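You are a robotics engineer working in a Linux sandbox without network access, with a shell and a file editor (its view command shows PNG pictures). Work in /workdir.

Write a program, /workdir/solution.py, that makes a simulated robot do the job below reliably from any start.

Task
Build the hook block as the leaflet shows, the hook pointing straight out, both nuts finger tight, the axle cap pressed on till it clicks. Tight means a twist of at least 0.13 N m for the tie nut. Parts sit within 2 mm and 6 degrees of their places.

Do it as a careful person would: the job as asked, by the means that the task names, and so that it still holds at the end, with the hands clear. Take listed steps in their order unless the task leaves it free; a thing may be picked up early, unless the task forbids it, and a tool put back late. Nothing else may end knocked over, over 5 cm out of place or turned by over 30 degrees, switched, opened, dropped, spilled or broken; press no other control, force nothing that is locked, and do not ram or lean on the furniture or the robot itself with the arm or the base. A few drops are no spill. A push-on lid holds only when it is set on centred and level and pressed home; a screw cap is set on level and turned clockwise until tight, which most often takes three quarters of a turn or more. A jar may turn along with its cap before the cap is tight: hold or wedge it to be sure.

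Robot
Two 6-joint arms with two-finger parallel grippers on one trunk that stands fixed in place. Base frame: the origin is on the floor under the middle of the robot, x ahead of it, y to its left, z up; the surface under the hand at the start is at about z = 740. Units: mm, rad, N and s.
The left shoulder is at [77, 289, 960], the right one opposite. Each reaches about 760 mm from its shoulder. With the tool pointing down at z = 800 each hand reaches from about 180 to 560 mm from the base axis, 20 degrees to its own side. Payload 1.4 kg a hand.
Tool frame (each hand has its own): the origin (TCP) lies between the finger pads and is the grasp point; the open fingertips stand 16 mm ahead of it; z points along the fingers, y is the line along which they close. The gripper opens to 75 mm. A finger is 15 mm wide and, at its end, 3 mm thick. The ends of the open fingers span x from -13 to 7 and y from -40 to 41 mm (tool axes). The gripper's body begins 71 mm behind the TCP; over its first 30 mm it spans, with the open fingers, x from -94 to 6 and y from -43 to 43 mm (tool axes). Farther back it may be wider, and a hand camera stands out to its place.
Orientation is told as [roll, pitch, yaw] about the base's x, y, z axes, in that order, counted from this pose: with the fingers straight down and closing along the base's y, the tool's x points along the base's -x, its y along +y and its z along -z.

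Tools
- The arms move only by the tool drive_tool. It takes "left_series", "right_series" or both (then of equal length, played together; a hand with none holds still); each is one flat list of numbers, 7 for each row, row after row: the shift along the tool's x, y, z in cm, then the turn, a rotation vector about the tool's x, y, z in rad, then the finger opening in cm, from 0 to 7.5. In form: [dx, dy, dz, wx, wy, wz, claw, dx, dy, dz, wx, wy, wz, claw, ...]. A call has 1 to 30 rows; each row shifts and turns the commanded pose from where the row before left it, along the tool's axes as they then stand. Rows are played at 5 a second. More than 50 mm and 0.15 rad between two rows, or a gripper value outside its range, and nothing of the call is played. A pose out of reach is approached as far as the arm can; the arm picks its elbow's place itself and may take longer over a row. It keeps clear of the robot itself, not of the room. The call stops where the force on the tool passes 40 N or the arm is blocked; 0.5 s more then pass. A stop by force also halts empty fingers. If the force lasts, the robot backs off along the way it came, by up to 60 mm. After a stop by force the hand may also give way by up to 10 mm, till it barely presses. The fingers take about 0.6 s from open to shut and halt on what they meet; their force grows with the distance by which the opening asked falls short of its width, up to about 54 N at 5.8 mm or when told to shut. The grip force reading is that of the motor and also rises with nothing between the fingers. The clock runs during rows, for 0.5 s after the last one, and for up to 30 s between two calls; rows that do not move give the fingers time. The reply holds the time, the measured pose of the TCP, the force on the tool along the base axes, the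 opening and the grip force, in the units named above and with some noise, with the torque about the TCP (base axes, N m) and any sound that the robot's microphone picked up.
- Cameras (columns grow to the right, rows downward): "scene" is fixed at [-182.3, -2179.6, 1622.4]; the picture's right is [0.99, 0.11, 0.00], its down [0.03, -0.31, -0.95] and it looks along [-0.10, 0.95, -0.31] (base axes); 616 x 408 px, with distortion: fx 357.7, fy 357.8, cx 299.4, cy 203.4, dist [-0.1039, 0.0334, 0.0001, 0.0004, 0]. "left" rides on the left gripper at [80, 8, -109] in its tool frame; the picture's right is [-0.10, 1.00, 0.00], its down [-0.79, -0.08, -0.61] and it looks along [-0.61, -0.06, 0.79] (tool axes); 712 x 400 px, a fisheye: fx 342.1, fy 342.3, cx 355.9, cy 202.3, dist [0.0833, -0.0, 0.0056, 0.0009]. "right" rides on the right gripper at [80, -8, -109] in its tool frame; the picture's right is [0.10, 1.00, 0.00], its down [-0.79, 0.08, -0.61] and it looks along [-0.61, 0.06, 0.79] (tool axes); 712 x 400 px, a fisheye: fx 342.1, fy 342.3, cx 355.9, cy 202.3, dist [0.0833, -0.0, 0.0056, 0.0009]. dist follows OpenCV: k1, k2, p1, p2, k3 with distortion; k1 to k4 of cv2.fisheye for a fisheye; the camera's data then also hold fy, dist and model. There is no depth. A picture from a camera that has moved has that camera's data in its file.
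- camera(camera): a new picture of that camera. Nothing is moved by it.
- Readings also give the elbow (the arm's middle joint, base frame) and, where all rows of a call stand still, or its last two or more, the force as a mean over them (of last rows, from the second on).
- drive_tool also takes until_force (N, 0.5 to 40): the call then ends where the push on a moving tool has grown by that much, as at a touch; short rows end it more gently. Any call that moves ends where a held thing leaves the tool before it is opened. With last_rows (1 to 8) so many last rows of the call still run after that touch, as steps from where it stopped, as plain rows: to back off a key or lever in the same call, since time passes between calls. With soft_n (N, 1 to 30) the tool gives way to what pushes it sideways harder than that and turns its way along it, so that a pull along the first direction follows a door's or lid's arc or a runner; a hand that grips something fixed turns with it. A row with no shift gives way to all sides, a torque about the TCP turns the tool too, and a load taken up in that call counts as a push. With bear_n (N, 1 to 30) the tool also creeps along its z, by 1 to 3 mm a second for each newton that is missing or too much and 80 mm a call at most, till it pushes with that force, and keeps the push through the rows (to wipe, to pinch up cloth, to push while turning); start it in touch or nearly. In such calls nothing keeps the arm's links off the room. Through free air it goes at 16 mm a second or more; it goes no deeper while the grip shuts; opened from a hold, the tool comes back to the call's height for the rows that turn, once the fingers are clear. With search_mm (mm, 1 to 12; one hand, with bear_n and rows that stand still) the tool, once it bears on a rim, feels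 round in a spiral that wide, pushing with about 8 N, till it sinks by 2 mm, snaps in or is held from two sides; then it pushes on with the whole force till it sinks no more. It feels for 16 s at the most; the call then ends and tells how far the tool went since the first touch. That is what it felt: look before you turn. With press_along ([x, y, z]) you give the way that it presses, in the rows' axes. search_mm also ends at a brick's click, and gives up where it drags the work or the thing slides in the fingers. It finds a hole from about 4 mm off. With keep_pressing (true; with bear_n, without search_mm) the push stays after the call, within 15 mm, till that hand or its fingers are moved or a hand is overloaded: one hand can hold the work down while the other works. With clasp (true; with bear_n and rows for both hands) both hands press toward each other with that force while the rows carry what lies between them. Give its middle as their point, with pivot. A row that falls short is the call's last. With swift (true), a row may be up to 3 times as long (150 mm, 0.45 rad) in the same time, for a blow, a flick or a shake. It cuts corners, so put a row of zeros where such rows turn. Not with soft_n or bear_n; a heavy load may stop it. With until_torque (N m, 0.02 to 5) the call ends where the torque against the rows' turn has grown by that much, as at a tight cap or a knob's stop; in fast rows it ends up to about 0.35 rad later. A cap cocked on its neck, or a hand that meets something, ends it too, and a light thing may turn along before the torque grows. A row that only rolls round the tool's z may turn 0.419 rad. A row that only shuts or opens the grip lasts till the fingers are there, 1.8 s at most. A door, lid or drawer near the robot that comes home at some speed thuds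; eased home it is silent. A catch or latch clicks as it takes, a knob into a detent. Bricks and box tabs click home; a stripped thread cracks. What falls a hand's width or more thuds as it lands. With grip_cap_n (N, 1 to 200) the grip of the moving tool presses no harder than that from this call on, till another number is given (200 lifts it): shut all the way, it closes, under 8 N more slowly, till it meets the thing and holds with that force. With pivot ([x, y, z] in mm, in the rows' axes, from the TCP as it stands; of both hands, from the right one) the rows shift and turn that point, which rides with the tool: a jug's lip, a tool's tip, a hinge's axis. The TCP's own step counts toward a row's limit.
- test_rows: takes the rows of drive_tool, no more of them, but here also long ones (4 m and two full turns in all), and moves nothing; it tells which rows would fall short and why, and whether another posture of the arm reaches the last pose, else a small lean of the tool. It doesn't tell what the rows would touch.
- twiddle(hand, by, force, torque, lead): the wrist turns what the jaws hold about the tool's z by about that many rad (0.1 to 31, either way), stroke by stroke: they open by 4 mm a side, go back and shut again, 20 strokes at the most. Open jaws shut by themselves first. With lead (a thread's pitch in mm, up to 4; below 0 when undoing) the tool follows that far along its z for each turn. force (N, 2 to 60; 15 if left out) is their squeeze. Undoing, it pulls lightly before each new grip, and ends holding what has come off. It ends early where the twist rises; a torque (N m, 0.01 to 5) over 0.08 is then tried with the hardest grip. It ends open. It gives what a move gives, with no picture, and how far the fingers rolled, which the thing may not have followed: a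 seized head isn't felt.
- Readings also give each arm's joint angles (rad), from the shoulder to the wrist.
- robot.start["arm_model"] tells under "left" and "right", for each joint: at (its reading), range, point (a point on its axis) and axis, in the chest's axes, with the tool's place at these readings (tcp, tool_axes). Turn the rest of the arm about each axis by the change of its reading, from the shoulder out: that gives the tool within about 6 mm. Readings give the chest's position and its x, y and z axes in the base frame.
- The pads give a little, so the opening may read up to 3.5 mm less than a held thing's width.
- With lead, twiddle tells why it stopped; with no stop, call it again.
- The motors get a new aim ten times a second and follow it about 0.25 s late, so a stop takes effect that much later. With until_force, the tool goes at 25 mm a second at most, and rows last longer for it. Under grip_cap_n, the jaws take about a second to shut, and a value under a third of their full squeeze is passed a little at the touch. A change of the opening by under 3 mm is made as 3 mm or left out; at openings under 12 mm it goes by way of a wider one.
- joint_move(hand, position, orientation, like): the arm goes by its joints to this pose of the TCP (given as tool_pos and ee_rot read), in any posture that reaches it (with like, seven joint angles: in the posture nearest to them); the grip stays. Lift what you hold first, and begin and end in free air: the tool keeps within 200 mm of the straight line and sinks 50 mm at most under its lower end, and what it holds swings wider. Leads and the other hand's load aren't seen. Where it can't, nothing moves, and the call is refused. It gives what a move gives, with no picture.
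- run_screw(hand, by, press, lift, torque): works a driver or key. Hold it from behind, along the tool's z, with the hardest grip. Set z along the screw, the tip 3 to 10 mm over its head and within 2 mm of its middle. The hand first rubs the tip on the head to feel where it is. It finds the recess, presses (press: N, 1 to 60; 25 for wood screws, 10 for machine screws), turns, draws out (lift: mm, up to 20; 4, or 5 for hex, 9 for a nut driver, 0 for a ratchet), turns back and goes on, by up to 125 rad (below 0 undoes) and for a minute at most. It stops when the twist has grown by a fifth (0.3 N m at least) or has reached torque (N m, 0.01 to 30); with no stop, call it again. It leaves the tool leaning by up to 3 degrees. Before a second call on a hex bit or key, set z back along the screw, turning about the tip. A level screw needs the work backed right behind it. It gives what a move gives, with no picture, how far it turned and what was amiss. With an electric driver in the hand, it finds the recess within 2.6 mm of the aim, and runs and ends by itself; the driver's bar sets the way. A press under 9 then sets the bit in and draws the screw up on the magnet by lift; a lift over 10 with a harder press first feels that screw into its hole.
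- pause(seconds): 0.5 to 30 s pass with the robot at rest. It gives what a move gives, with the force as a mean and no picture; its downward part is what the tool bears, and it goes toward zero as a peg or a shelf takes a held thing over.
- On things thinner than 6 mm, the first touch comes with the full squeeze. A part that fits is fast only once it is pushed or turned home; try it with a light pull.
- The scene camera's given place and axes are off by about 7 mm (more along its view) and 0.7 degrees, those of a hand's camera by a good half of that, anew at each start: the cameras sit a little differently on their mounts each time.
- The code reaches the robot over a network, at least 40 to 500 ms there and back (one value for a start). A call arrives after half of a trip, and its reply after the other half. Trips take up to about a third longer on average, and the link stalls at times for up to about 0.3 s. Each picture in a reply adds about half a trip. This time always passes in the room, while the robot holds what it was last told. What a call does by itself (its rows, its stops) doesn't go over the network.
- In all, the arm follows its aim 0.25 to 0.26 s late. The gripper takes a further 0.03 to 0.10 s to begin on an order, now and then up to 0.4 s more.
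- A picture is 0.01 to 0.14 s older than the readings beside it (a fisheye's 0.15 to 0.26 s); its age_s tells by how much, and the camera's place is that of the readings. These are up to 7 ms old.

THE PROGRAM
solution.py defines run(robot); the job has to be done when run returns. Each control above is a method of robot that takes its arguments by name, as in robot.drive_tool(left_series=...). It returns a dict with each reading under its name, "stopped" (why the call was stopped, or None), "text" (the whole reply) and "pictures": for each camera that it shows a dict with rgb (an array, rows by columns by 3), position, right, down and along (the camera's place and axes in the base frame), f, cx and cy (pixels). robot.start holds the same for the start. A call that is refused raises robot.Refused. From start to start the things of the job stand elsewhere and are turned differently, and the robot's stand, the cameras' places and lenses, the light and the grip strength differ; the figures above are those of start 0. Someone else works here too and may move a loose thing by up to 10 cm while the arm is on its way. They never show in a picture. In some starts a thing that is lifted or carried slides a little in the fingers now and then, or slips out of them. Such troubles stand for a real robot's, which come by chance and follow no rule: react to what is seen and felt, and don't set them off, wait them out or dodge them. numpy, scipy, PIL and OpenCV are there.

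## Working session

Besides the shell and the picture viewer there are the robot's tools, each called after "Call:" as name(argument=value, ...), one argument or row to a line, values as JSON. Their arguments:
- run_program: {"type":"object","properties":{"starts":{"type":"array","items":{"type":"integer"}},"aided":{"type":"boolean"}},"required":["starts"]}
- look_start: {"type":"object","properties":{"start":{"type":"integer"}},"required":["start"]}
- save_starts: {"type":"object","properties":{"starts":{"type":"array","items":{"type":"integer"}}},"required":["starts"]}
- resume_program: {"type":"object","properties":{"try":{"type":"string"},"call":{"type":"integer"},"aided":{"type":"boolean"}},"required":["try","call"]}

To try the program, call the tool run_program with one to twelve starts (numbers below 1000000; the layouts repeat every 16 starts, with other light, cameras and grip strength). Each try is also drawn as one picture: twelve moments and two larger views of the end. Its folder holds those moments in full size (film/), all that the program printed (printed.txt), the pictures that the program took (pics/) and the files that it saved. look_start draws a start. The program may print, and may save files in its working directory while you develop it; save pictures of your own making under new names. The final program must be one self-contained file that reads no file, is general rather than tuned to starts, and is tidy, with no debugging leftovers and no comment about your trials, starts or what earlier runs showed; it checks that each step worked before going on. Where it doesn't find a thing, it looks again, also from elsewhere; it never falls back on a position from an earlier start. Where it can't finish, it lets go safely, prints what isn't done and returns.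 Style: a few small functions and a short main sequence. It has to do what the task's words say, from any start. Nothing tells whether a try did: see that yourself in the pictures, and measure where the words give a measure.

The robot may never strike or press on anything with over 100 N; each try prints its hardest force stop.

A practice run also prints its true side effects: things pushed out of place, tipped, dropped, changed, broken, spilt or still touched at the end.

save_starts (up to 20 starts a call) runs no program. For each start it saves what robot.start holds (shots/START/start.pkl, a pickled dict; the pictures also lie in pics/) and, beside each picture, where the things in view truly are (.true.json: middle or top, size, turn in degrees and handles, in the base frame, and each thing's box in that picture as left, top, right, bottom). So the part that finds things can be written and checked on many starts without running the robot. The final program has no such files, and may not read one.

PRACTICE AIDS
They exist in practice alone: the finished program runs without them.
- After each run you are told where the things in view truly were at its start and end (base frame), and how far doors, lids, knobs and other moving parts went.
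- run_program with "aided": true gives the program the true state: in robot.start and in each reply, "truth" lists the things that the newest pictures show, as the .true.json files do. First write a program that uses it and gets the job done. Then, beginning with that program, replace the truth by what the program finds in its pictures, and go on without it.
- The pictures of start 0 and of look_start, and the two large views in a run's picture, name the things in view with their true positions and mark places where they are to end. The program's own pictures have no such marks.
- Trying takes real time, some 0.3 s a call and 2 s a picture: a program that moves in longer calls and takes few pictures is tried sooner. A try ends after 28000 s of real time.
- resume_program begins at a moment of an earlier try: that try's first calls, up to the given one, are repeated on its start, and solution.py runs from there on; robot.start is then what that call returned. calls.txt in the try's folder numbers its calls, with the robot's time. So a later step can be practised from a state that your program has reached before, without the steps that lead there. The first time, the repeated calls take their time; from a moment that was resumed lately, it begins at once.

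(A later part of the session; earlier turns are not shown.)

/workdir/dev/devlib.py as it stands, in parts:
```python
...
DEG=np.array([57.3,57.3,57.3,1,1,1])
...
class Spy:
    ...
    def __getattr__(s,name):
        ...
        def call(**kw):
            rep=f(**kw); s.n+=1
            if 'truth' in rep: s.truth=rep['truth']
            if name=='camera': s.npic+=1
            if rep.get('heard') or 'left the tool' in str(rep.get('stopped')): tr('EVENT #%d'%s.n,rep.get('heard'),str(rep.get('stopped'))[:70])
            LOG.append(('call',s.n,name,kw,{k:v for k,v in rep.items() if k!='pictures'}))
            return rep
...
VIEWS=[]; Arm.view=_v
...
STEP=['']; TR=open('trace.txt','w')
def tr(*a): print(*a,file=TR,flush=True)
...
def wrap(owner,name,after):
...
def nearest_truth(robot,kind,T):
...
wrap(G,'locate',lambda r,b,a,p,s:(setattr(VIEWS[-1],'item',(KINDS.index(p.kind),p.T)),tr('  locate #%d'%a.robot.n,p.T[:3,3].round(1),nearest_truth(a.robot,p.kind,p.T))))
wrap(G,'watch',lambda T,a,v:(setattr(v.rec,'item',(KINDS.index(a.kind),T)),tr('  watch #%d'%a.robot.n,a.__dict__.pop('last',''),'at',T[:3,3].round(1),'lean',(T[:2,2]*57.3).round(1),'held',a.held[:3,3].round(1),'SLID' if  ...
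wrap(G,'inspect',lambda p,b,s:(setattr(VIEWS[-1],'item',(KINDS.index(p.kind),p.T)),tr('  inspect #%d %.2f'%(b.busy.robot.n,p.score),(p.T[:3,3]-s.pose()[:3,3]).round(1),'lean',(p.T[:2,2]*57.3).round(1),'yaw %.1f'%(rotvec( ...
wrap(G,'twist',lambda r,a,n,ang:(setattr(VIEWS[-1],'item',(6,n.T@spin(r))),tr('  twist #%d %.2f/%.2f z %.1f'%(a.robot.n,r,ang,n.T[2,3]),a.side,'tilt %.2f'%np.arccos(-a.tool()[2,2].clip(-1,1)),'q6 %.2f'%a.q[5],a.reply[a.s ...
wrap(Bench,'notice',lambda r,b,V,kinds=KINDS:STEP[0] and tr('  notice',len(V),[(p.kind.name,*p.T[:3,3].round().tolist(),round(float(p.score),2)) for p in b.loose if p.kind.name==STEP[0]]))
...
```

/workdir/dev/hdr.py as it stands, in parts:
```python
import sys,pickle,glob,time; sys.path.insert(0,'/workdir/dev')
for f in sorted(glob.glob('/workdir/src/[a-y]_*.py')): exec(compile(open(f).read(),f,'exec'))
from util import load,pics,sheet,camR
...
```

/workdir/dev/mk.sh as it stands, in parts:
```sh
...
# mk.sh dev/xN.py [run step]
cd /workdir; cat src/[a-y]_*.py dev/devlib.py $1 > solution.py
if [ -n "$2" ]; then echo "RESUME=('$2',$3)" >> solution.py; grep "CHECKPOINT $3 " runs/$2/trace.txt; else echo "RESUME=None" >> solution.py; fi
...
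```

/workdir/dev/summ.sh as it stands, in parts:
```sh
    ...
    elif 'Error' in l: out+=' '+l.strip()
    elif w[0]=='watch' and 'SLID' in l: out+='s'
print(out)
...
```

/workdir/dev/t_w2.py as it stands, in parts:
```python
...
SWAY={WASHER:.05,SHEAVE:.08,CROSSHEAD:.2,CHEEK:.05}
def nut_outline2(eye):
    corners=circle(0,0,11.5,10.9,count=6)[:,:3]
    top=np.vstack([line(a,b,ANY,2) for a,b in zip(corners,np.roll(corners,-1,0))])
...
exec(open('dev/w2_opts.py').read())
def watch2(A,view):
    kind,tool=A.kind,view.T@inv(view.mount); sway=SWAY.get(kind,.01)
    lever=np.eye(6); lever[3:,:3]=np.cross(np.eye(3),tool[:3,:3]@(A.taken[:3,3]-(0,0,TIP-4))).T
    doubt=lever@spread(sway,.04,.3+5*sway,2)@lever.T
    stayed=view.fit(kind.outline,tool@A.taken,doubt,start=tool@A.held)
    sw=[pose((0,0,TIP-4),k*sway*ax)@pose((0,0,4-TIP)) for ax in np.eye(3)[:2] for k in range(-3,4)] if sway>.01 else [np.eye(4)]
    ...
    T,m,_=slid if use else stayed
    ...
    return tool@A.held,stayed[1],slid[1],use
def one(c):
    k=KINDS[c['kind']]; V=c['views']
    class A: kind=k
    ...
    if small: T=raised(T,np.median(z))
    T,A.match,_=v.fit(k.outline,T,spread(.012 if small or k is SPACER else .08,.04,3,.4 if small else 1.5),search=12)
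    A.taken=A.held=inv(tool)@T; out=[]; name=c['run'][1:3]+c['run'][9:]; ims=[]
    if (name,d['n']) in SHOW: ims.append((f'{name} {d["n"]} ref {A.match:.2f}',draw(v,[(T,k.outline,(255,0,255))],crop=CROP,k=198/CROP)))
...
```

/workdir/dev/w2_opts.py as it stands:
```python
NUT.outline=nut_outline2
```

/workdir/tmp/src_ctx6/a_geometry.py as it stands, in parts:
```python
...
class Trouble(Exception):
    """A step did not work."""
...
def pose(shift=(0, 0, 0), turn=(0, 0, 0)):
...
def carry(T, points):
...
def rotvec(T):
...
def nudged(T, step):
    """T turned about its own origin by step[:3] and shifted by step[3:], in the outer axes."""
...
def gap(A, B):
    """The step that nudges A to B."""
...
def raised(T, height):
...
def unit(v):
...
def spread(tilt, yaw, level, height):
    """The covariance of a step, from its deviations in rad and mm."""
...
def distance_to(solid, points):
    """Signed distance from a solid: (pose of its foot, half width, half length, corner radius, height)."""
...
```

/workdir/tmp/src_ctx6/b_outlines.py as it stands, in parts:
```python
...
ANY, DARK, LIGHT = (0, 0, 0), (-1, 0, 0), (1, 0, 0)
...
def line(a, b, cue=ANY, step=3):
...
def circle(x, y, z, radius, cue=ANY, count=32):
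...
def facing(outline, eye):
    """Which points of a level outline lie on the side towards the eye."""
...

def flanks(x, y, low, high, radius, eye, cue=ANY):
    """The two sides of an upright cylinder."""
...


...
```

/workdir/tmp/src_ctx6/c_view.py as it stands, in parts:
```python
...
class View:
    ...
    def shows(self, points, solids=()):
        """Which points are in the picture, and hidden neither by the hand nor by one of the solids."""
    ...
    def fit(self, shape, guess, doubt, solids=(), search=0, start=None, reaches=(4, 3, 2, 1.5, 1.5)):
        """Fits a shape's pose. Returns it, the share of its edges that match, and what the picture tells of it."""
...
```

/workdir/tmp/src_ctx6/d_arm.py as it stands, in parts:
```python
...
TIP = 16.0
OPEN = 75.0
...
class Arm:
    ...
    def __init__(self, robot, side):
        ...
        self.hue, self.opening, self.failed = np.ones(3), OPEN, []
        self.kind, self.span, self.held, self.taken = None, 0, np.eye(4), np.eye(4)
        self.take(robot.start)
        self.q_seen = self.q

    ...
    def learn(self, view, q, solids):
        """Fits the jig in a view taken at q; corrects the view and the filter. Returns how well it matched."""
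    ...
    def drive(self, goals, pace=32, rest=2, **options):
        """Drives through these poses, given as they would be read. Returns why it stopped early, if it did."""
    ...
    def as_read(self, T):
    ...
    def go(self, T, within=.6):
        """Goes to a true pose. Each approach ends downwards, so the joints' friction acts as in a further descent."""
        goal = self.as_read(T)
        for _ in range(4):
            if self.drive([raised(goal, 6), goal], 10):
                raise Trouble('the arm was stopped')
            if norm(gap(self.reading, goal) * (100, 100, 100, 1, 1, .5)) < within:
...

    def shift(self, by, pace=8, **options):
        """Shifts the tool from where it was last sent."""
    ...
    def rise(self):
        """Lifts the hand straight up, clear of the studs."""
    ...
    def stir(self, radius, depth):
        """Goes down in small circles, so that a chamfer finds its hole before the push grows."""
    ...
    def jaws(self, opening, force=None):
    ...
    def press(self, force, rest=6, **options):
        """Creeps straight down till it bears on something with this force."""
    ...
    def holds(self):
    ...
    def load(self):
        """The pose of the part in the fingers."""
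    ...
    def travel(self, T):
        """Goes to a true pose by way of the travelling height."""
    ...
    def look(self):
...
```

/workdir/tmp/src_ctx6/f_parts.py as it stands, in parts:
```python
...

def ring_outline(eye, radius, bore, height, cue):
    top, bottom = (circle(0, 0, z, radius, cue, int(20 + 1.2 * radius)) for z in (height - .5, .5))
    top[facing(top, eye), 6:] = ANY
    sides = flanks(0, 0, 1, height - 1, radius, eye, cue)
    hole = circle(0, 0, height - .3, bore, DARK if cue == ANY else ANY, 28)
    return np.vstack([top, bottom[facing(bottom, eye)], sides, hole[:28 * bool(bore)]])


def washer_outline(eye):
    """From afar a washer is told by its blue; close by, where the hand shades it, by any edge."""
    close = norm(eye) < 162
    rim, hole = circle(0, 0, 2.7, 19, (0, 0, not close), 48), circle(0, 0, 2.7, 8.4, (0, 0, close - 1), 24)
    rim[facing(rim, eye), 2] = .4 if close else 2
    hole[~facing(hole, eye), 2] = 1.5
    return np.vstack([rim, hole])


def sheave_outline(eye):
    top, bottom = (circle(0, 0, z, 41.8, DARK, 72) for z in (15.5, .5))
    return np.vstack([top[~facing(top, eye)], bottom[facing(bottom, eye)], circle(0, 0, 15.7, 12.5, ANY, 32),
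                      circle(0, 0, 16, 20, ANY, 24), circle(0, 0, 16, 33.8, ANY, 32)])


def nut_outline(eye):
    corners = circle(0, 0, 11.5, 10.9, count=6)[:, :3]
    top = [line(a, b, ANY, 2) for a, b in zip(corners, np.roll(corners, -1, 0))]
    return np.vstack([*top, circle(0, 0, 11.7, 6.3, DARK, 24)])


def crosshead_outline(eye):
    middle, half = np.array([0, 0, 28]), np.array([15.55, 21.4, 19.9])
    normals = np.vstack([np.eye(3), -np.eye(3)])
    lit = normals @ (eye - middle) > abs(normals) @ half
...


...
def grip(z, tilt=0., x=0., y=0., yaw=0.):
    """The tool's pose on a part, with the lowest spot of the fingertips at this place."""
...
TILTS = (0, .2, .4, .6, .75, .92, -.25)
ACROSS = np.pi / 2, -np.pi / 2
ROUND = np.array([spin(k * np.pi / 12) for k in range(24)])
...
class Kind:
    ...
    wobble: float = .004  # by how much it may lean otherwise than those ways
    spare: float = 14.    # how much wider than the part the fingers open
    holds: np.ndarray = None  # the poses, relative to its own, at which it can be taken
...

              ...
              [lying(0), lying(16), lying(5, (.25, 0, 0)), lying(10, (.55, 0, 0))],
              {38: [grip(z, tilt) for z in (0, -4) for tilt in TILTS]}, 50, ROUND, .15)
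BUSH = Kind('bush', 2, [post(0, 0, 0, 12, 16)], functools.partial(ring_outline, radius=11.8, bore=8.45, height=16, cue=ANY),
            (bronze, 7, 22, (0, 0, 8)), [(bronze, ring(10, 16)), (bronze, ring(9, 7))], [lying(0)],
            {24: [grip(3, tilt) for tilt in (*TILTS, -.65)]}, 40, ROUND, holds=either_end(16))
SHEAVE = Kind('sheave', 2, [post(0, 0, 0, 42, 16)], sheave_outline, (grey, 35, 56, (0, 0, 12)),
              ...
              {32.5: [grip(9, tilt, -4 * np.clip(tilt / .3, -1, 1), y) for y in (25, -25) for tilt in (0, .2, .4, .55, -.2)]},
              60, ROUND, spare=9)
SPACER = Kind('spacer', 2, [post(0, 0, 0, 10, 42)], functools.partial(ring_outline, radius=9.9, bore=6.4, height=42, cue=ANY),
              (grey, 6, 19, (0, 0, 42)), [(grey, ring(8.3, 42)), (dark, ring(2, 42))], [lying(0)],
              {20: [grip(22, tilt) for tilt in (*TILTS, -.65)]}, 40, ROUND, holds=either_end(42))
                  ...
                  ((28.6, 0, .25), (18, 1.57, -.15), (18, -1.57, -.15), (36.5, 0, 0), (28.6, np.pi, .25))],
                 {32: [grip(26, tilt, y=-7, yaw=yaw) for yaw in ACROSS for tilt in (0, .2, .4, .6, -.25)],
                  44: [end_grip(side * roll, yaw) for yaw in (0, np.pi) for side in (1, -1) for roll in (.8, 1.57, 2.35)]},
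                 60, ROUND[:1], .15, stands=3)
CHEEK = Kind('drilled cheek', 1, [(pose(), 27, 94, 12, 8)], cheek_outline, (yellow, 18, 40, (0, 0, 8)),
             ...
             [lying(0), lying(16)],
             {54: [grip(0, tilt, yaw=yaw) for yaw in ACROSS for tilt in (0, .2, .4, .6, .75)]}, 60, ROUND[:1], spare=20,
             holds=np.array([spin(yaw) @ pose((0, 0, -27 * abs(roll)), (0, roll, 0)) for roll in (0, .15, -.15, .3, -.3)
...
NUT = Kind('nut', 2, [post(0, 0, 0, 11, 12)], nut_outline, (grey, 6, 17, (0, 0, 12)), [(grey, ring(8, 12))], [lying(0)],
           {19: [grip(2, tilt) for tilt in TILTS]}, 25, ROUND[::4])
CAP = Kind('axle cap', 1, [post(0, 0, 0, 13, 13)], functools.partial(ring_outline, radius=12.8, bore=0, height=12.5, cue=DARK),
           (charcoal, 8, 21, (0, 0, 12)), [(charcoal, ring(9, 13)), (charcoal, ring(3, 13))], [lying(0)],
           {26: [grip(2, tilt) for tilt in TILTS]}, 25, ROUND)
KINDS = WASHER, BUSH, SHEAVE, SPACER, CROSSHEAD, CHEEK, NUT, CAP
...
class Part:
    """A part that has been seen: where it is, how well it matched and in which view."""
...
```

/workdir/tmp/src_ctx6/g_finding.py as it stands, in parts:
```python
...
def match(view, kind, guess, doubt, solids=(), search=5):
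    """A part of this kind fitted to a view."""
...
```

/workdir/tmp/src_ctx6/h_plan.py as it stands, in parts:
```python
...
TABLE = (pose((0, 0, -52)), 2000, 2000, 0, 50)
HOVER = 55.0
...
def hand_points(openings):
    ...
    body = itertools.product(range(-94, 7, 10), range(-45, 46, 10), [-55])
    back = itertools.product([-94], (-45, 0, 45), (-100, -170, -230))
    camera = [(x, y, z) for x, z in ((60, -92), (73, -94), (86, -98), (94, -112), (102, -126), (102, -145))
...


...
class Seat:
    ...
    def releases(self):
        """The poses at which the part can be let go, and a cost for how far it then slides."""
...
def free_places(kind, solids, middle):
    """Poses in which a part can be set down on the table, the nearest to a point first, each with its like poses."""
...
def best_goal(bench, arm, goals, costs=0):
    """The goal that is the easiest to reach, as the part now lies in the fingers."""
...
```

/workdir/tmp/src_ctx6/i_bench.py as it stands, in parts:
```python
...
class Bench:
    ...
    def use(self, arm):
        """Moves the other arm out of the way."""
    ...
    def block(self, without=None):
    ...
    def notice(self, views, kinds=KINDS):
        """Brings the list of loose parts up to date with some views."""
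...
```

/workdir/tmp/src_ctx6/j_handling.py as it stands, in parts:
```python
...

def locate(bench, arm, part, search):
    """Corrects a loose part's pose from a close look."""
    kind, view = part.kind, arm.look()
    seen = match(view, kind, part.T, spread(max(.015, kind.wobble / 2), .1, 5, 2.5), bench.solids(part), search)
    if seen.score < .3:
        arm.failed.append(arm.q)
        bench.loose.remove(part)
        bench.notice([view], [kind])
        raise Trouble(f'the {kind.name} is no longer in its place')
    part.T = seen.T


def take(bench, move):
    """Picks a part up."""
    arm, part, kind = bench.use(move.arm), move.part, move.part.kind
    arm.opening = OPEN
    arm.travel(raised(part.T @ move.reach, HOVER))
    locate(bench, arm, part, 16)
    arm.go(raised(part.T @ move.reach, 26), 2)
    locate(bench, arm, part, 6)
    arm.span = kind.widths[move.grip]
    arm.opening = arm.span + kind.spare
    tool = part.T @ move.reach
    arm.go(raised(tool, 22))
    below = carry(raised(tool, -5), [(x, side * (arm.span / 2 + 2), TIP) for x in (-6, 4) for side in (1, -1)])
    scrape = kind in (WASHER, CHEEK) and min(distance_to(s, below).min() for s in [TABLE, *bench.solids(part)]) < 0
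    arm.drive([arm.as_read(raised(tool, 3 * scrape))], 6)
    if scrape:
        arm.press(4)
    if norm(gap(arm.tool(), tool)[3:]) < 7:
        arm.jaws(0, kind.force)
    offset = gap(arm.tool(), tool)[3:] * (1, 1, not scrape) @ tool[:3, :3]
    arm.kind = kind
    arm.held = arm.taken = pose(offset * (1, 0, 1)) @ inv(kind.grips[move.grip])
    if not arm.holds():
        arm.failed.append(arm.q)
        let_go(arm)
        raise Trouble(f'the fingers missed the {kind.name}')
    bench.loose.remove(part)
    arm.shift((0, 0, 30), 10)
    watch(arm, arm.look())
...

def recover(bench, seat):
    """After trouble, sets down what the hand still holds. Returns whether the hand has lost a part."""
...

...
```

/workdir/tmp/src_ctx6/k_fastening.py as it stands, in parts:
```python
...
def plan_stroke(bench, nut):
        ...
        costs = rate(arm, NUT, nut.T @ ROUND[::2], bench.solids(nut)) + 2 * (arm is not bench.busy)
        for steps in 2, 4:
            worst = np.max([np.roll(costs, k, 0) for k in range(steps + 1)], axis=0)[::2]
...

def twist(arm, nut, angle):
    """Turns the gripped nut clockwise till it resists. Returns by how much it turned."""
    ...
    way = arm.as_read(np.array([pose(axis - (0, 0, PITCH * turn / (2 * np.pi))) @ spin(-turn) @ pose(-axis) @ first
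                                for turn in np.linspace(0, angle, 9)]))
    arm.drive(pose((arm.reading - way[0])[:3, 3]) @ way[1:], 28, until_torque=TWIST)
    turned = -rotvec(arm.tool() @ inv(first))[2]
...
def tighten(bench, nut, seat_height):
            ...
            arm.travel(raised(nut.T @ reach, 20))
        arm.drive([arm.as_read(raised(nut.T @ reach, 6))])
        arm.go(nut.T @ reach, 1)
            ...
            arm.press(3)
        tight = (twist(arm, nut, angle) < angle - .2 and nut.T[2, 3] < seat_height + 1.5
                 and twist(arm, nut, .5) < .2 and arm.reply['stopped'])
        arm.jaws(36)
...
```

```bash
cd /workdir && cat > dev/sub.py <<'E'
def sub(f,a,b):
    f='/workdir/src/'+f+'.py' if '/' not in f else f
    s=open(f).read(); assert s.count(a)==1,(f,a,s.count(a)); open(f,'w').write(s.replace(a,b))
def between(f,a,z,b):
    f='/workdir/src/'+f+'.py' if '/' not in f else f
    s=open(f).read(); i=s.index(a); j=s.index(z,i) if z else len(s); open(f,'w').write(s[:i]+b+s[j:])
E
python3 - <<'E'
exec(open('dev/sub.py').read())
between('f_parts','def ring_outline','def sheave_outline','''def ring_outline(eye, radius, bore, height, cue):
    top, bottom = (circle(0, 0, z, radius, cue, int(20 + 1.2 * radius)) for z in (height - .5, .5))
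    near = facing(top, eye)
    top[near, 6:] = ANY
    hole = circle(0, 0, height - .3, bore, DARK if cue == ANY else ANY, 28)
    side = [top[near], bottom[near], flanks(0, 0, 1, height - 1, radius, eye, cue)]
    return np.vstack(side + [top[~near], hole[:28 * bool(bore)]] * int(eye[2] - height > .12 * norm(eye)))


def washer_outline(eye):
    """From afar a washer is told by its blue; close by, where the hand shades it, by any edge."""
    close = norm(eye) < 162
    rim, hole = circle(0, 0, 2.8, 19, (0, 0, not close), 48), circle(0, 0, 2.8, 8.45, (0, 0, close - 1), 24)
    near, far = facing(rim, eye), ~facing(hole, eye)
    if close:
        return np.vstack([rim, hole, lowered(rim[near], 2.6), lowered(hole[far], 2.6)])
    return np.vstack([rim[~near], hole[~far], lowered(rim[near], .8), lowered(hole[far], 1.3)])


''')
between('f_parts','def nut_outline','def crosshead_outline','''def nut_outline(eye):
    corners = circle(0, 0, 11.5, 10.9, count=6)[:, :3]
    top = np.vstack([line(a, b, ANY, 2) for a, b in zip(corners, np.roll(corners, -1, 0))])
    if norm(eye) < 162:
        return np.vstack([top, lowered(top[facing(top, eye)], 11), circle(0, 0, 11.7, 6.3, ANY, 24)])
    return np.vstack([top, circle(0, 0, 11.7, 6.3, DARK, 24)])


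''')
sub('b_outlines','def flanks(','''def lowered(outline, depth):
    return outline - depth * np.eye(9)[2]


def flanks(''')
sub('f_parts',"    spare: float = 14. ","    sway: float = .01     # by how much it may swing in the fingers\n    spare: float = 14. ")
sub('f_parts',"50, ROUND, .15)","50, ROUND, .15, .05)")
sub('f_parts',"grip(3, tilt) for tilt in (*TILTS","grip(0, tilt) for tilt in (*TILTS")
sub('f_parts',"60, ROUND, spare=9)","60, ROUND, sway=.08, spare=9)")
sub('f_parts',"{32: [grip(26, tilt, y=-7, yaw=yaw) for yaw in ACROSS for tilt in (0, .2, .4, .6, -.25)],","{32: [grip(26, tilt, y=y, yaw=yaw) for yaw, y in zip(ACROSS, (-11, -16)) for tilt in (0, .2, .4, .6, -.25)],")
sub('f_parts',"60, ROUND[:1], .15, stands=3)","60, ROUND[:1], .15, .2, stands=3)")
sub('f_parts',"60, ROUND[:1], spare=20,","60, ROUND[:1], sway=.05, spare=20,")
sub('f_parts',"{19: [grip(2, tilt)","{19: [grip(0, tilt)")
sub('f_parts',"{26: [grip(2, tilt)","{26: [grip(0, tilt)")
sub('h_plan',"back = itertools.product([-94], (-45, 0, 45), (-100, -170, -230))","back = [(x, y, z) for x, z in ((-94, -100), (-130, -130), (-130, -200)) for y in (-45, 0, 45)]")
sub('d_arm',"""        for _ in range(4):
            if self.drive([raised(goal, 6), goal], 10):
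""","""        for share in 1, .8, .5, .5:
            aim = nudged(self.reading, share * gap(self.reading, goal))
            if self.drive([raised(aim, 6), aim], 10):
""")
sub('d_arm',"        self.kind, self.span, self.held, self.taken = None, 0, np.eye(4), np.eye(4)\n","        self.kind, self.span, self.match = None, 0, 0.\n        self.grip = self.taken = self.held = np.eye(4)\n")
between('j_handling','def locate','def recover','''def locate(bench, arm, part, search):
    """Corrects a loose part's pose from a close look, unless something hides it."""
    kind, view, solids = part.kind, arm.look(), bench.solids(part)
    seen = match(view, kind, part.T, spread(max(.015, kind.wobble / 2), .1, 5, 2.5), solids, search)
    if seen.score > .25:
        part.T = seen.T
    elif view.shows(carry(part.T, kind.marks[0][1]), solids).mean() > .7:
        arm.failed.append(arm.q)
        bench.loose.remove(part)
        bench.notice([view], [kind])
        raise Trouble(f'the {kind.name} is no longer in its place')


def reach_for(bench, arm, move):
    """Brings the open fingers round a part. Returns whether they stand on what it lies on."""
    arm.opening = OPEN
    arm.travel(raised(move.part.T @ move.reach, HOVER))
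    locate(bench, arm, move.part, 16)
    arm.go(raised(move.part.T @ move.reach, 26), 2)
    locate(bench, arm, move.part, 6)
    arm.opening, tool = arm.span + move.part.kind.spare, move.part.T @ move.reach
    arm.go(raised(tool, 22))
    below = carry(raised(tool, -5), [(x, side * (arm.span / 2 + 2), TIP) for x in (-6, 4) for side in (1, -1)])
    standing = min(distance_to(solid, below).min() for solid in [TABLE, *bench.solids(move.part)]) < 0
    arm.drive([arm.as_read(raised(tool, 3 * standing))], 6)
    if standing:
        arm.press(3)
    return standing


def take(bench, move):
    """Grips a part, measures how it lies in the fingers and lifts it."""
    arm, part, kind = bench.use(move.arm), move.part, move.part.kind
    arm.span, arm.grip = kind.widths[move.grip], kind.grips[move.grip]
    standing = reach_for(bench, arm, move)
    tool = part.T @ move.reach
    if norm(gap(arm.tool(), tool)[3:]) < 8:
        arm.jaws(0, kind.force)
    arm.kind = kind
    if not arm.holds():
        arm.failed.append(arm.q)
        let_go(arm)
        raise Trouble(f'the fingers missed the {kind.name}')
    offset = gap(arm.tool(), tool)[3:]
    flush = standing and abs(offset[2]) < 4 and abs(part.T[2, 2]) > .98
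    guess = arm.tool() @ pose(offset * (1, 1, not flush) @ tool[:3, :3] * (1, 0, 1)) @ inv(arm.grip)
    T, arm.match, _ = arm.look().fit(kind.outline, guess, spread(.025, .04, 2.2, .35 if flush else 1.3), search=10)
    arm.held = arm.taken = inv(arm.tool()) @ (T if arm.match > .25 else guess)
    bench.loose.remove(part)
    arm.shift((0, 0, 30), 10)


def watch(bench, arm):
    """Looks at the jig and at the held part, which may have sunk or swung in the fingers. Returns whether it is seen."""
    if not arm.holds():
        raise Trouble(f'the {arm.kind.name} left the fingers')
    view, outline, sway = arm.look(), arm.kind.outline, arm.kind.sway
    arm.learn(view, arm.q, bench.block() + arm.kind.solids(arm.load()))
    tool, pads = view.T @ inv(arm.mount), pose((0, 0, TIP - 4))
    lever = np.eye(6)
    lever[3:, :3] = np.cross(np.eye(3), (tool @ arm.taken - tool @ pads)[:3, 3]).T
    firm, loose = (lever @ spread(sway, .04, .15 + 5 * sway, sinking) @ lever.T for sinking in (.6, 3))
    T, seen, _ = view.fit(outline, tool @ arm.taken, firm, start=tool @ arm.held)
    swings = [pads @ pose(turn=k * sway * axis) @ inv(pads) for axis in np.eye(3)[:2] for k in range(-4, 5)]
    slid, better, _ = max((view.fit(outline, tool @ swing @ arm.taken, loose, search=15) for swing in swings),
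                          key=lambda fit: fit[1])
    if better > max(.3, seen + (.08 if seen < .8 * arm.match else .2)):
        T, seen, arm.taken = slid, better, inv(tool) @ slid
    if seen > max(.2, .45 * arm.match):
        arm.held = inv(tool) @ T
        return True
    return False


def align(bench, arm, goal):
    """Brings the held part to a pose. Raises Trouble if it has swung far in the fingers."""
    for tries in range(8):
        watch(bench, arm)
        if norm(rotvec(arm.grip @ arm.held)) > .19:
            raise Trouble(f'the {arm.kind.name} lies badly in the fingers')
        miss = gap(arm.load(), goal)
        if norm(miss[3:5]) < .45 + .15 * tries and abs(miss[5]) < 2.5 and norm(miss[:3]) < .02 + .004 * tries:
            return
        arm.go(goal @ inv(arm.held), .4)


def let_go(arm):
    arm.jaws(arm.span + arm.kind.spare)
    arm.kind = None
    arm.rise()


def set_down(bench, arm, wish=None):
    """Puts the held part down on a free place, the one wished for or else the easiest. The table sets it straight."""
    arm.held = inv(arm.grip)
    places = free_places(arm.kind, bench.solids(), arm.load()[:3, 3]).reshape(-1, 4, 4) if wish is None else wish[None]
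    place = raised(best_goal(bench, arm, raised(places, 6)), -6)
    arm.travel(raised(place, 45) @ arm.grip)
    arm.drive([arm.as_read(raised(place, 6) @ arm.grip)], 8)
    arm.press(3)
    bench.loose.append(Part(arm.kind, place, .5))
    let_go(arm)


def enter(bench, arm, seat):
    """Lowers the held part onto its shaft or into its hole. Returns whether it is in."""
    for radius, depth in (.7, arm.load()[2, 3] - seat.mouth + 3), (1.3, 0):
        arm.stir(radius, depth)
        arm.shift((0, 0, -4 if depth else -2), 2)
        seen, T = watch(bench, arm), arm.load()
        if not seen or T[2, 2] < .96 or norm(T[:2, 3] - (0, seat.y)) > 5:
            break
        if T[2, 3] < seat.mouth - 3.3:
            return True
    return False


def insert(bench, arm, seat):
    """Takes the held part to its seat, lowers it as far as the fingers can follow and lets go.

    Distances along the camera's line of sight are the least sure, so further tries aim a little off along it.
    """
    for bias in 0, 1.2, -1.2:
        goal = best_goal(bench, arm, *seat.releases())
        ahead = unit((goal @ inv(arm.held))[:3, 0] * (1, 1, 0))
        entry = pose(bias * ahead) @ raised(goal, seat.mouth - goal[2, 3])
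        arm.travel(raised(entry, 20) @ inv(arm.held))
        align(bench, arm, raised(entry, 3.5))
        if enter(bench, arm, seat):
            arm.shift((0, 0, min(0, goal[2, 3] - arm.load()[2, 3])), 5, until_force=15)
            return let_go(arm)
        arm.rise()
    arm.failed.append(arm.q)
    raise Trouble(f'the {seat.kind.name} did not go on')


''')
sub('k_fastening',"for steps in 2, 4:","for steps in 2, 4, 6:")
sub('k_fastening',"arm.drive([arm.as_read(raised(nut.T @ reach, 6))])","arm.drive([arm.as_read(raised(nut.T @ reach, 6))], 40)")
sub('k_fastening',"np.linspace(0, angle, 9)])","np.linspace(0, angle, int(angle / pace) + 2)])")
sub('k_fastening',"way[1:], 28, until","way[1:], 41, until")
sub('k_fastening',"def twist(arm, nut, angle):","def twist(arm, nut, angle, pace):")
sub('k_fastening',"""        tight = (twist(arm, nut, angle) < angle - .2 and nut.T[2, 3] < seat_height + 1.5
                 and twist(arm, nut, .5) < .2 and arm.reply['stopped'])""","""        tight = (twist(arm, nut, angle, .14 if nut.T[2, 3] > seat_height + 2 else .09) < angle - .2
                 and nut.T[2, 3] < seat_height + 1.5 and twist(arm, nut, .5, .06) < .2 and arm.reply['stopped'])""")
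E
python3 - <<'E'
exec(open('/workdir/dev/hdr.py').read())
for yaw,y in zip(ACROSS,(-11,-16)): print(grip(26,0,y=y,yaw=yaw).round(1))
E
```

```text
[[ -0.   -1.    0.   -0. ]
 [ -1.    0.    0.  -12.4]
 [  0.    0.   -1.   42. ]
 [  0.    0.    0.    1. ]]
[[ -0.    1.    0.   -0. ]
 [  1.    0.    0.  -14.6]
 [  0.    0.   -1.   42. ]
 [  0.    0.    0.    1. ]]
```

```bash
cd /workdir && python3 - <<'E'
exec(open('dev/sub.py').read())
sub('f_parts',"zip(ACROSS, (-11, -16))","zip(ACROSS, (-16, -11))")
sub('k_fastening',"for steps in 2, 4, 6:","for steps in 2, 4:")
sub('dev/devlib.py',"""wrap(G,'watch',lambda T,a,v:(setattr(v.rec,'item',(KINDS.index(a.kind),T)),tr('  watch #%d'%a.robot.n,a.__dict__.pop('last',''),'at',T[:3,3].round(1),'lean',(T[:2,2]*57.3).round(1),'held',a.held[:3,3].round(1),'SLID' if a.held is a.taken else (a.held-a.taken)[:3,3].round(1),nearest_truth(a.robot,a.kind,T))))""",
"""def _watched(ok,b,a):
    T=a.load(); VIEWS[-1].item=(KINDS.index(a.kind),T); VIEWS[-1].tag=sys._getframe(2).f_code.co_name+' '+STEP[0]; slid=a.taken is not a.__dict__.get('was'); a.was=a.taken
    tr('  watch #%d'%a.robot.n,a.__dict__.pop('last',''),'at',T[:3,3].round(1),'lean',(T[:2,2]*57.3).round(1),'moved',(gap(a.first,a.held)*DEG).round().astype(int),'SLID' if slid else '','' if ok else 'UNSEEN',nearest_truth(a.robot,a.kind,T))
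wrap(G,'watch',_watched)
def _took(r,b,m):
    a=m.arm; a.was=a.first=a.taken; v=VIEWS[-1]; T=v.tool@a.held; v.item=(KINDS.index(a.kind),T); v.grip=a.grip; v.held=a.held
    tr('  took #%d %.2f'%(v.n,a.match),'off',(gap(inv(a.grip),a.held)*DEG).round(1),'w',a.width,nearest_truth(a.robot,a.kind,T))
wrap(G,'take',_took)""")
sub('dev/devlib.py',"lambda r,a,n,ang:(","lambda r,a,n,ang,pace:(")
sub('dev/devlib.py',"            if rep.get('heard') or","            if any('leant' in k for k in rep): tr('EVENT #%d'%s.n,[k for k in rep if 'leant' in k])\n            if rep.get('heard') or")
sub('dev/summ.sh',"elif w[0]=='watch' and 'SLID' in l: out+='s'","elif w[0]=='watch': out+='s'*('SLID' in l)+'u'*('UNSEEN' in l)\n    elif w[0].startswith('stir'): out+='@'")
# offline test with the real functions
s=open('dev/t_w2.py').read()
i=s.index('SWAY=');j=s.index('def one(c)')
s=s[:i]+'''def watch2(A,view):
    class B: block=lambda:[]
    A.look=lambda:view; A.learn=lambda *a:0; A.q=0; A.holds=lambda:True; A.mount=view.mount; A.load=lambda:view.T@inv(view.mount)@A.held; was=A.taken
    ok=watch(B,A); return A.load(),ok*A.match,A.match,A.taken is not was
'''+s[j:]
s=s.replace("spread(.012 if small or k is SPACER else .08,.04,3,.4 if small else 1.5),search=12","spread(.025 if small or k is SPACER else .06,.04,2.2,.35 if small else 1.3),search=10")
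s=s.replace("A.taken=A.held=inv(tool)@T;","A.taken=A.held=inv(tool)@(T if A.match>.25 else T0);").replace("    T,A.match,_=v.fit","    T0=T\n    T,A.match,_=v.fit")
open('dev/t_w2.py','w').write(s)
E
time python3 dev/t_w2.py "KINDS" | cut -c1-200
```

```text
washer 31 mean [ 0.18 -0.13  0.16] sd [0.58 0.28 0.4 ] ref match [0.49 0.52 0.58] ratio air [1. 1. 1. 1.] enter [0. 1. 1.]
    3013 0.53 8 i54(2.0,0.6,1.3 1/1 1.00 1.00*) a59(1.6,-0.5,2.4 2/1 1.00 1.00) a64(2.3,-0.1,1.9 2/2 1.00 1.00)
    305 0.52 5 a179(-1.3,-0.8,0.4 3/2 1.00 1.00) i192(-0.4,-1.6,0.4 1/2 1.00 1.00)
    307 0.57 12 i264(-2.4,-0.9,1.6 0/0 1.00 1.00)
    307 0.57 8 i429(-0.0,1.5,1.8 0/1 1.00 1.00)
    338 0.63 11 e271(-0.8,-0.4,0.6 13/13 1.00 1.00*) e273(-0.3,2.0,0.9 19/18 1.00 1.00*) a284(-2.0,0.1,0.4 11/12 1.00 1.00)
bush 22 mean [-0.16 -0.02  0.07] sd [0.42 0.36 0.15] ref match [0.28 0.43 0.51] ratio air [1. 1. 1. 1.] enter [1. 1. 1.]
    301 0.60 3 i88(1.4,1.1,0.2 1/0 1.00 1.00)
    305 0.66 5 i231(0.7,1.6,-0.4 2/1 1.00 1.00)
    333 0.66 6 a98(0.8,0.0,1.1 1/2 1.00 1.00*)
sheave 20 mean [ 0.62 -0.06 -0.78] sd [1.73 0.4  1.67] ref match [0.08 0.51 0.63] ratio air [0. 0. 1. 1.] enter [0. 0. 1.]
    307 0.69 3 i207(1.7,0.2,-0.2 0/0 1.00 1.00)
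    333 0.08 4 a197(4.0,-0.5,-4.9 6/1 0.00 1.00) a202(4.3,-1.4,-5.3 5/0 0.00 1.00) a207(3.9,-0.8,-5.1 5/0 0.00 1.00)
    334 0.20 3 a244(4.2,0.8,-4.0 1/3 0.00 1.00) a249(4.8,1.4,-3.8 0/3 0.00 1.00) e252(4.6,0.3,-4.4 0/3 0.00 1.00)
    338 0.12 4 a210(5.8,0.2,-5.1 10/2 0.00 1.00) a215(5.5,0.8,-4.7 8/0 0.00 1.00) a220(5.4,0.6,-5.6 8/0 0.00 1.00)
spacer 15 mean [ 0.06 -0.1   0.22] sd [0.74 0.39 1.03] ref match [0.57 0.66 0.73] ratio air [1. 1. 1. 1.] enter [1. 1. 1.]
    3011 0.73 4 i279(1.3,0.7,0.6 1/0 1.00 1.00)
    3011 0.68 5 a319(1.3,-0.8,-0.3 2/1 1.00 1.00) i327(1.3,-0.7,0.0 1/1 1.00 1.00)
    3013 0.75 5 a457(-1.5,-0.8,-0.5 1/1 1.00 1.00) a462(-1.1,-0.9,-0.7 0/1 1.00 1.00)
    307 0.82 13 i479(-1.5,0.2,0.6 0/0 1.00 1.00) i495(-1.1,0.9,0.6 0/1 1.00 1.00)
    3311 0.71 5 a283(1.5,0.6,1.3 1/1 1.00 1.00)
    3311 0.74 5 a321(-2.0,-0.3,-0.0 0/0 1.00 1.00) a326(-1.5,-0.2,-0.5 1/1 1.00 1.00)
    334 0.74 3 a320(0.6,-0.0,0.5 0/0 1.00 1.00*)
crosshead 11 mean [-0.76 -0.48 -1.28] sd [0.97 0.62 1.77] ref match [0.56 0.58 0.61] ratio air [1. 1. 1. 1.] enter [1. 1. 1.]
    3011 0.56 9 i347(-1.0,-0.3,-6.5 35/37 1.00 1.00*) a352(-2.6,0.9,-6.2 0/2 1.00 1.00) a357(-2.4,0.9,-5.3 2/4 1.00 1.00)
    3013 0.59 18 a495(-0.4,-1.4,-0.8 1/1 1.00 1.00) a500(-0.7,-1.3,-0.4 1/1 1.00 1.00) a505(-0.6,-1.6,-0.5 1/1 1.00 1.00)
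    307 0.64 3 i635(-1.6,0.1,-0.4 0/0 1.00 1.00)
    3311 0.61 1 a358(-3.0,-0.6,-3.0 26/31 1.00 1.00*)
    332 0.56 2 a374(0.3,-0.7,-1.1 15/14 1.00 1.00*)
drilled cheek 7 mean [-0.68 -0.26 -0.57] sd [0.87 0.7  0.49] ref match [0.65 0.66 0.7 ] ratio air [1. 1. 1. 1.] enter [1. 1. 1.]
    3011 0.65 7 i442(-3.2,1.3,0.8 1/1 1.00 1.00) a455(-2.1,0.6,-0.8 1/0 1.00 1.00) i458(-1.9,-0.3,-0.8 1/0 1.00 1.00)
    3013 0.67 13 i620(-1.3,-4.0,-2.1 5/2 1.00 1.00) a625(-0.8,-1.6,-0.4 3/1 1.00 1.00) a630(-2.6,-1.4,0.0 3/1 1.00 1.00)
    3311 0.70 5 a424(-2.3,-0.4,-0.7 1/1 1.00 1.00)
    332 0.66 3 a422(-2.1,-0.5,-0.8 1/1 1.00 1.00) a427(-2.1,-0.5,-0.9 1/0 1.00 1.00)
    334 0.77 3 a442(-1.4,-0.3,-1.4 0/1 1.00 1.00)
nut 9 mean [-0.08 -0.    0.34] sd [0.79 0.18 0.74] ref match [0.38 0.5  0.59] ratio air [1. 1. 1. 1.] enter [1. 1. 1.]
    3013 0.54 6 i690(2.7,-0.7,2.3 1/2 1.00 1.00*) a695(1.5,-0.1,0.8 0/2 1.00 1.00) i713(1.2,0.9,1.6 0/5 1.00 1.00)
    332 0.59 4 e677(0.1,0.5,-1.0 0/3 1.00 1.00*)
    334 0.78 10 a548(1.2,0.2,2.0 1/1 1.00 1.00*)
axle cap 2 mean [0.1  0.27 0.15] sd [0.31 0.14 0.05] ref match [0.67 0.69 0.71] ratio air [1. 1. 1. 1.] enter [0. 0. 0.]
real	1m4.040s
user	1m56.199s
sys	0m1.760s
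```

```bash
cd /workdir && ls && wc -l src/*.py
```

```text
__pycache__
dev
pics
runs
shots
solution.py
src
start0
tmp
   84 src/a_geometry.py
   86 src/b_outlines.py
  172 src/c_view.py
  223 src/d_arm.py
   57 src/e_survey.py
  181 src/f_parts.py
  110 src/g_finding.py
  148 src/h_plan.py
   63 src/i_bench.py
  214 src/j_handling.py
   70 src/k_fastening.py
   41 src/y_steps.py
 1449 total
```

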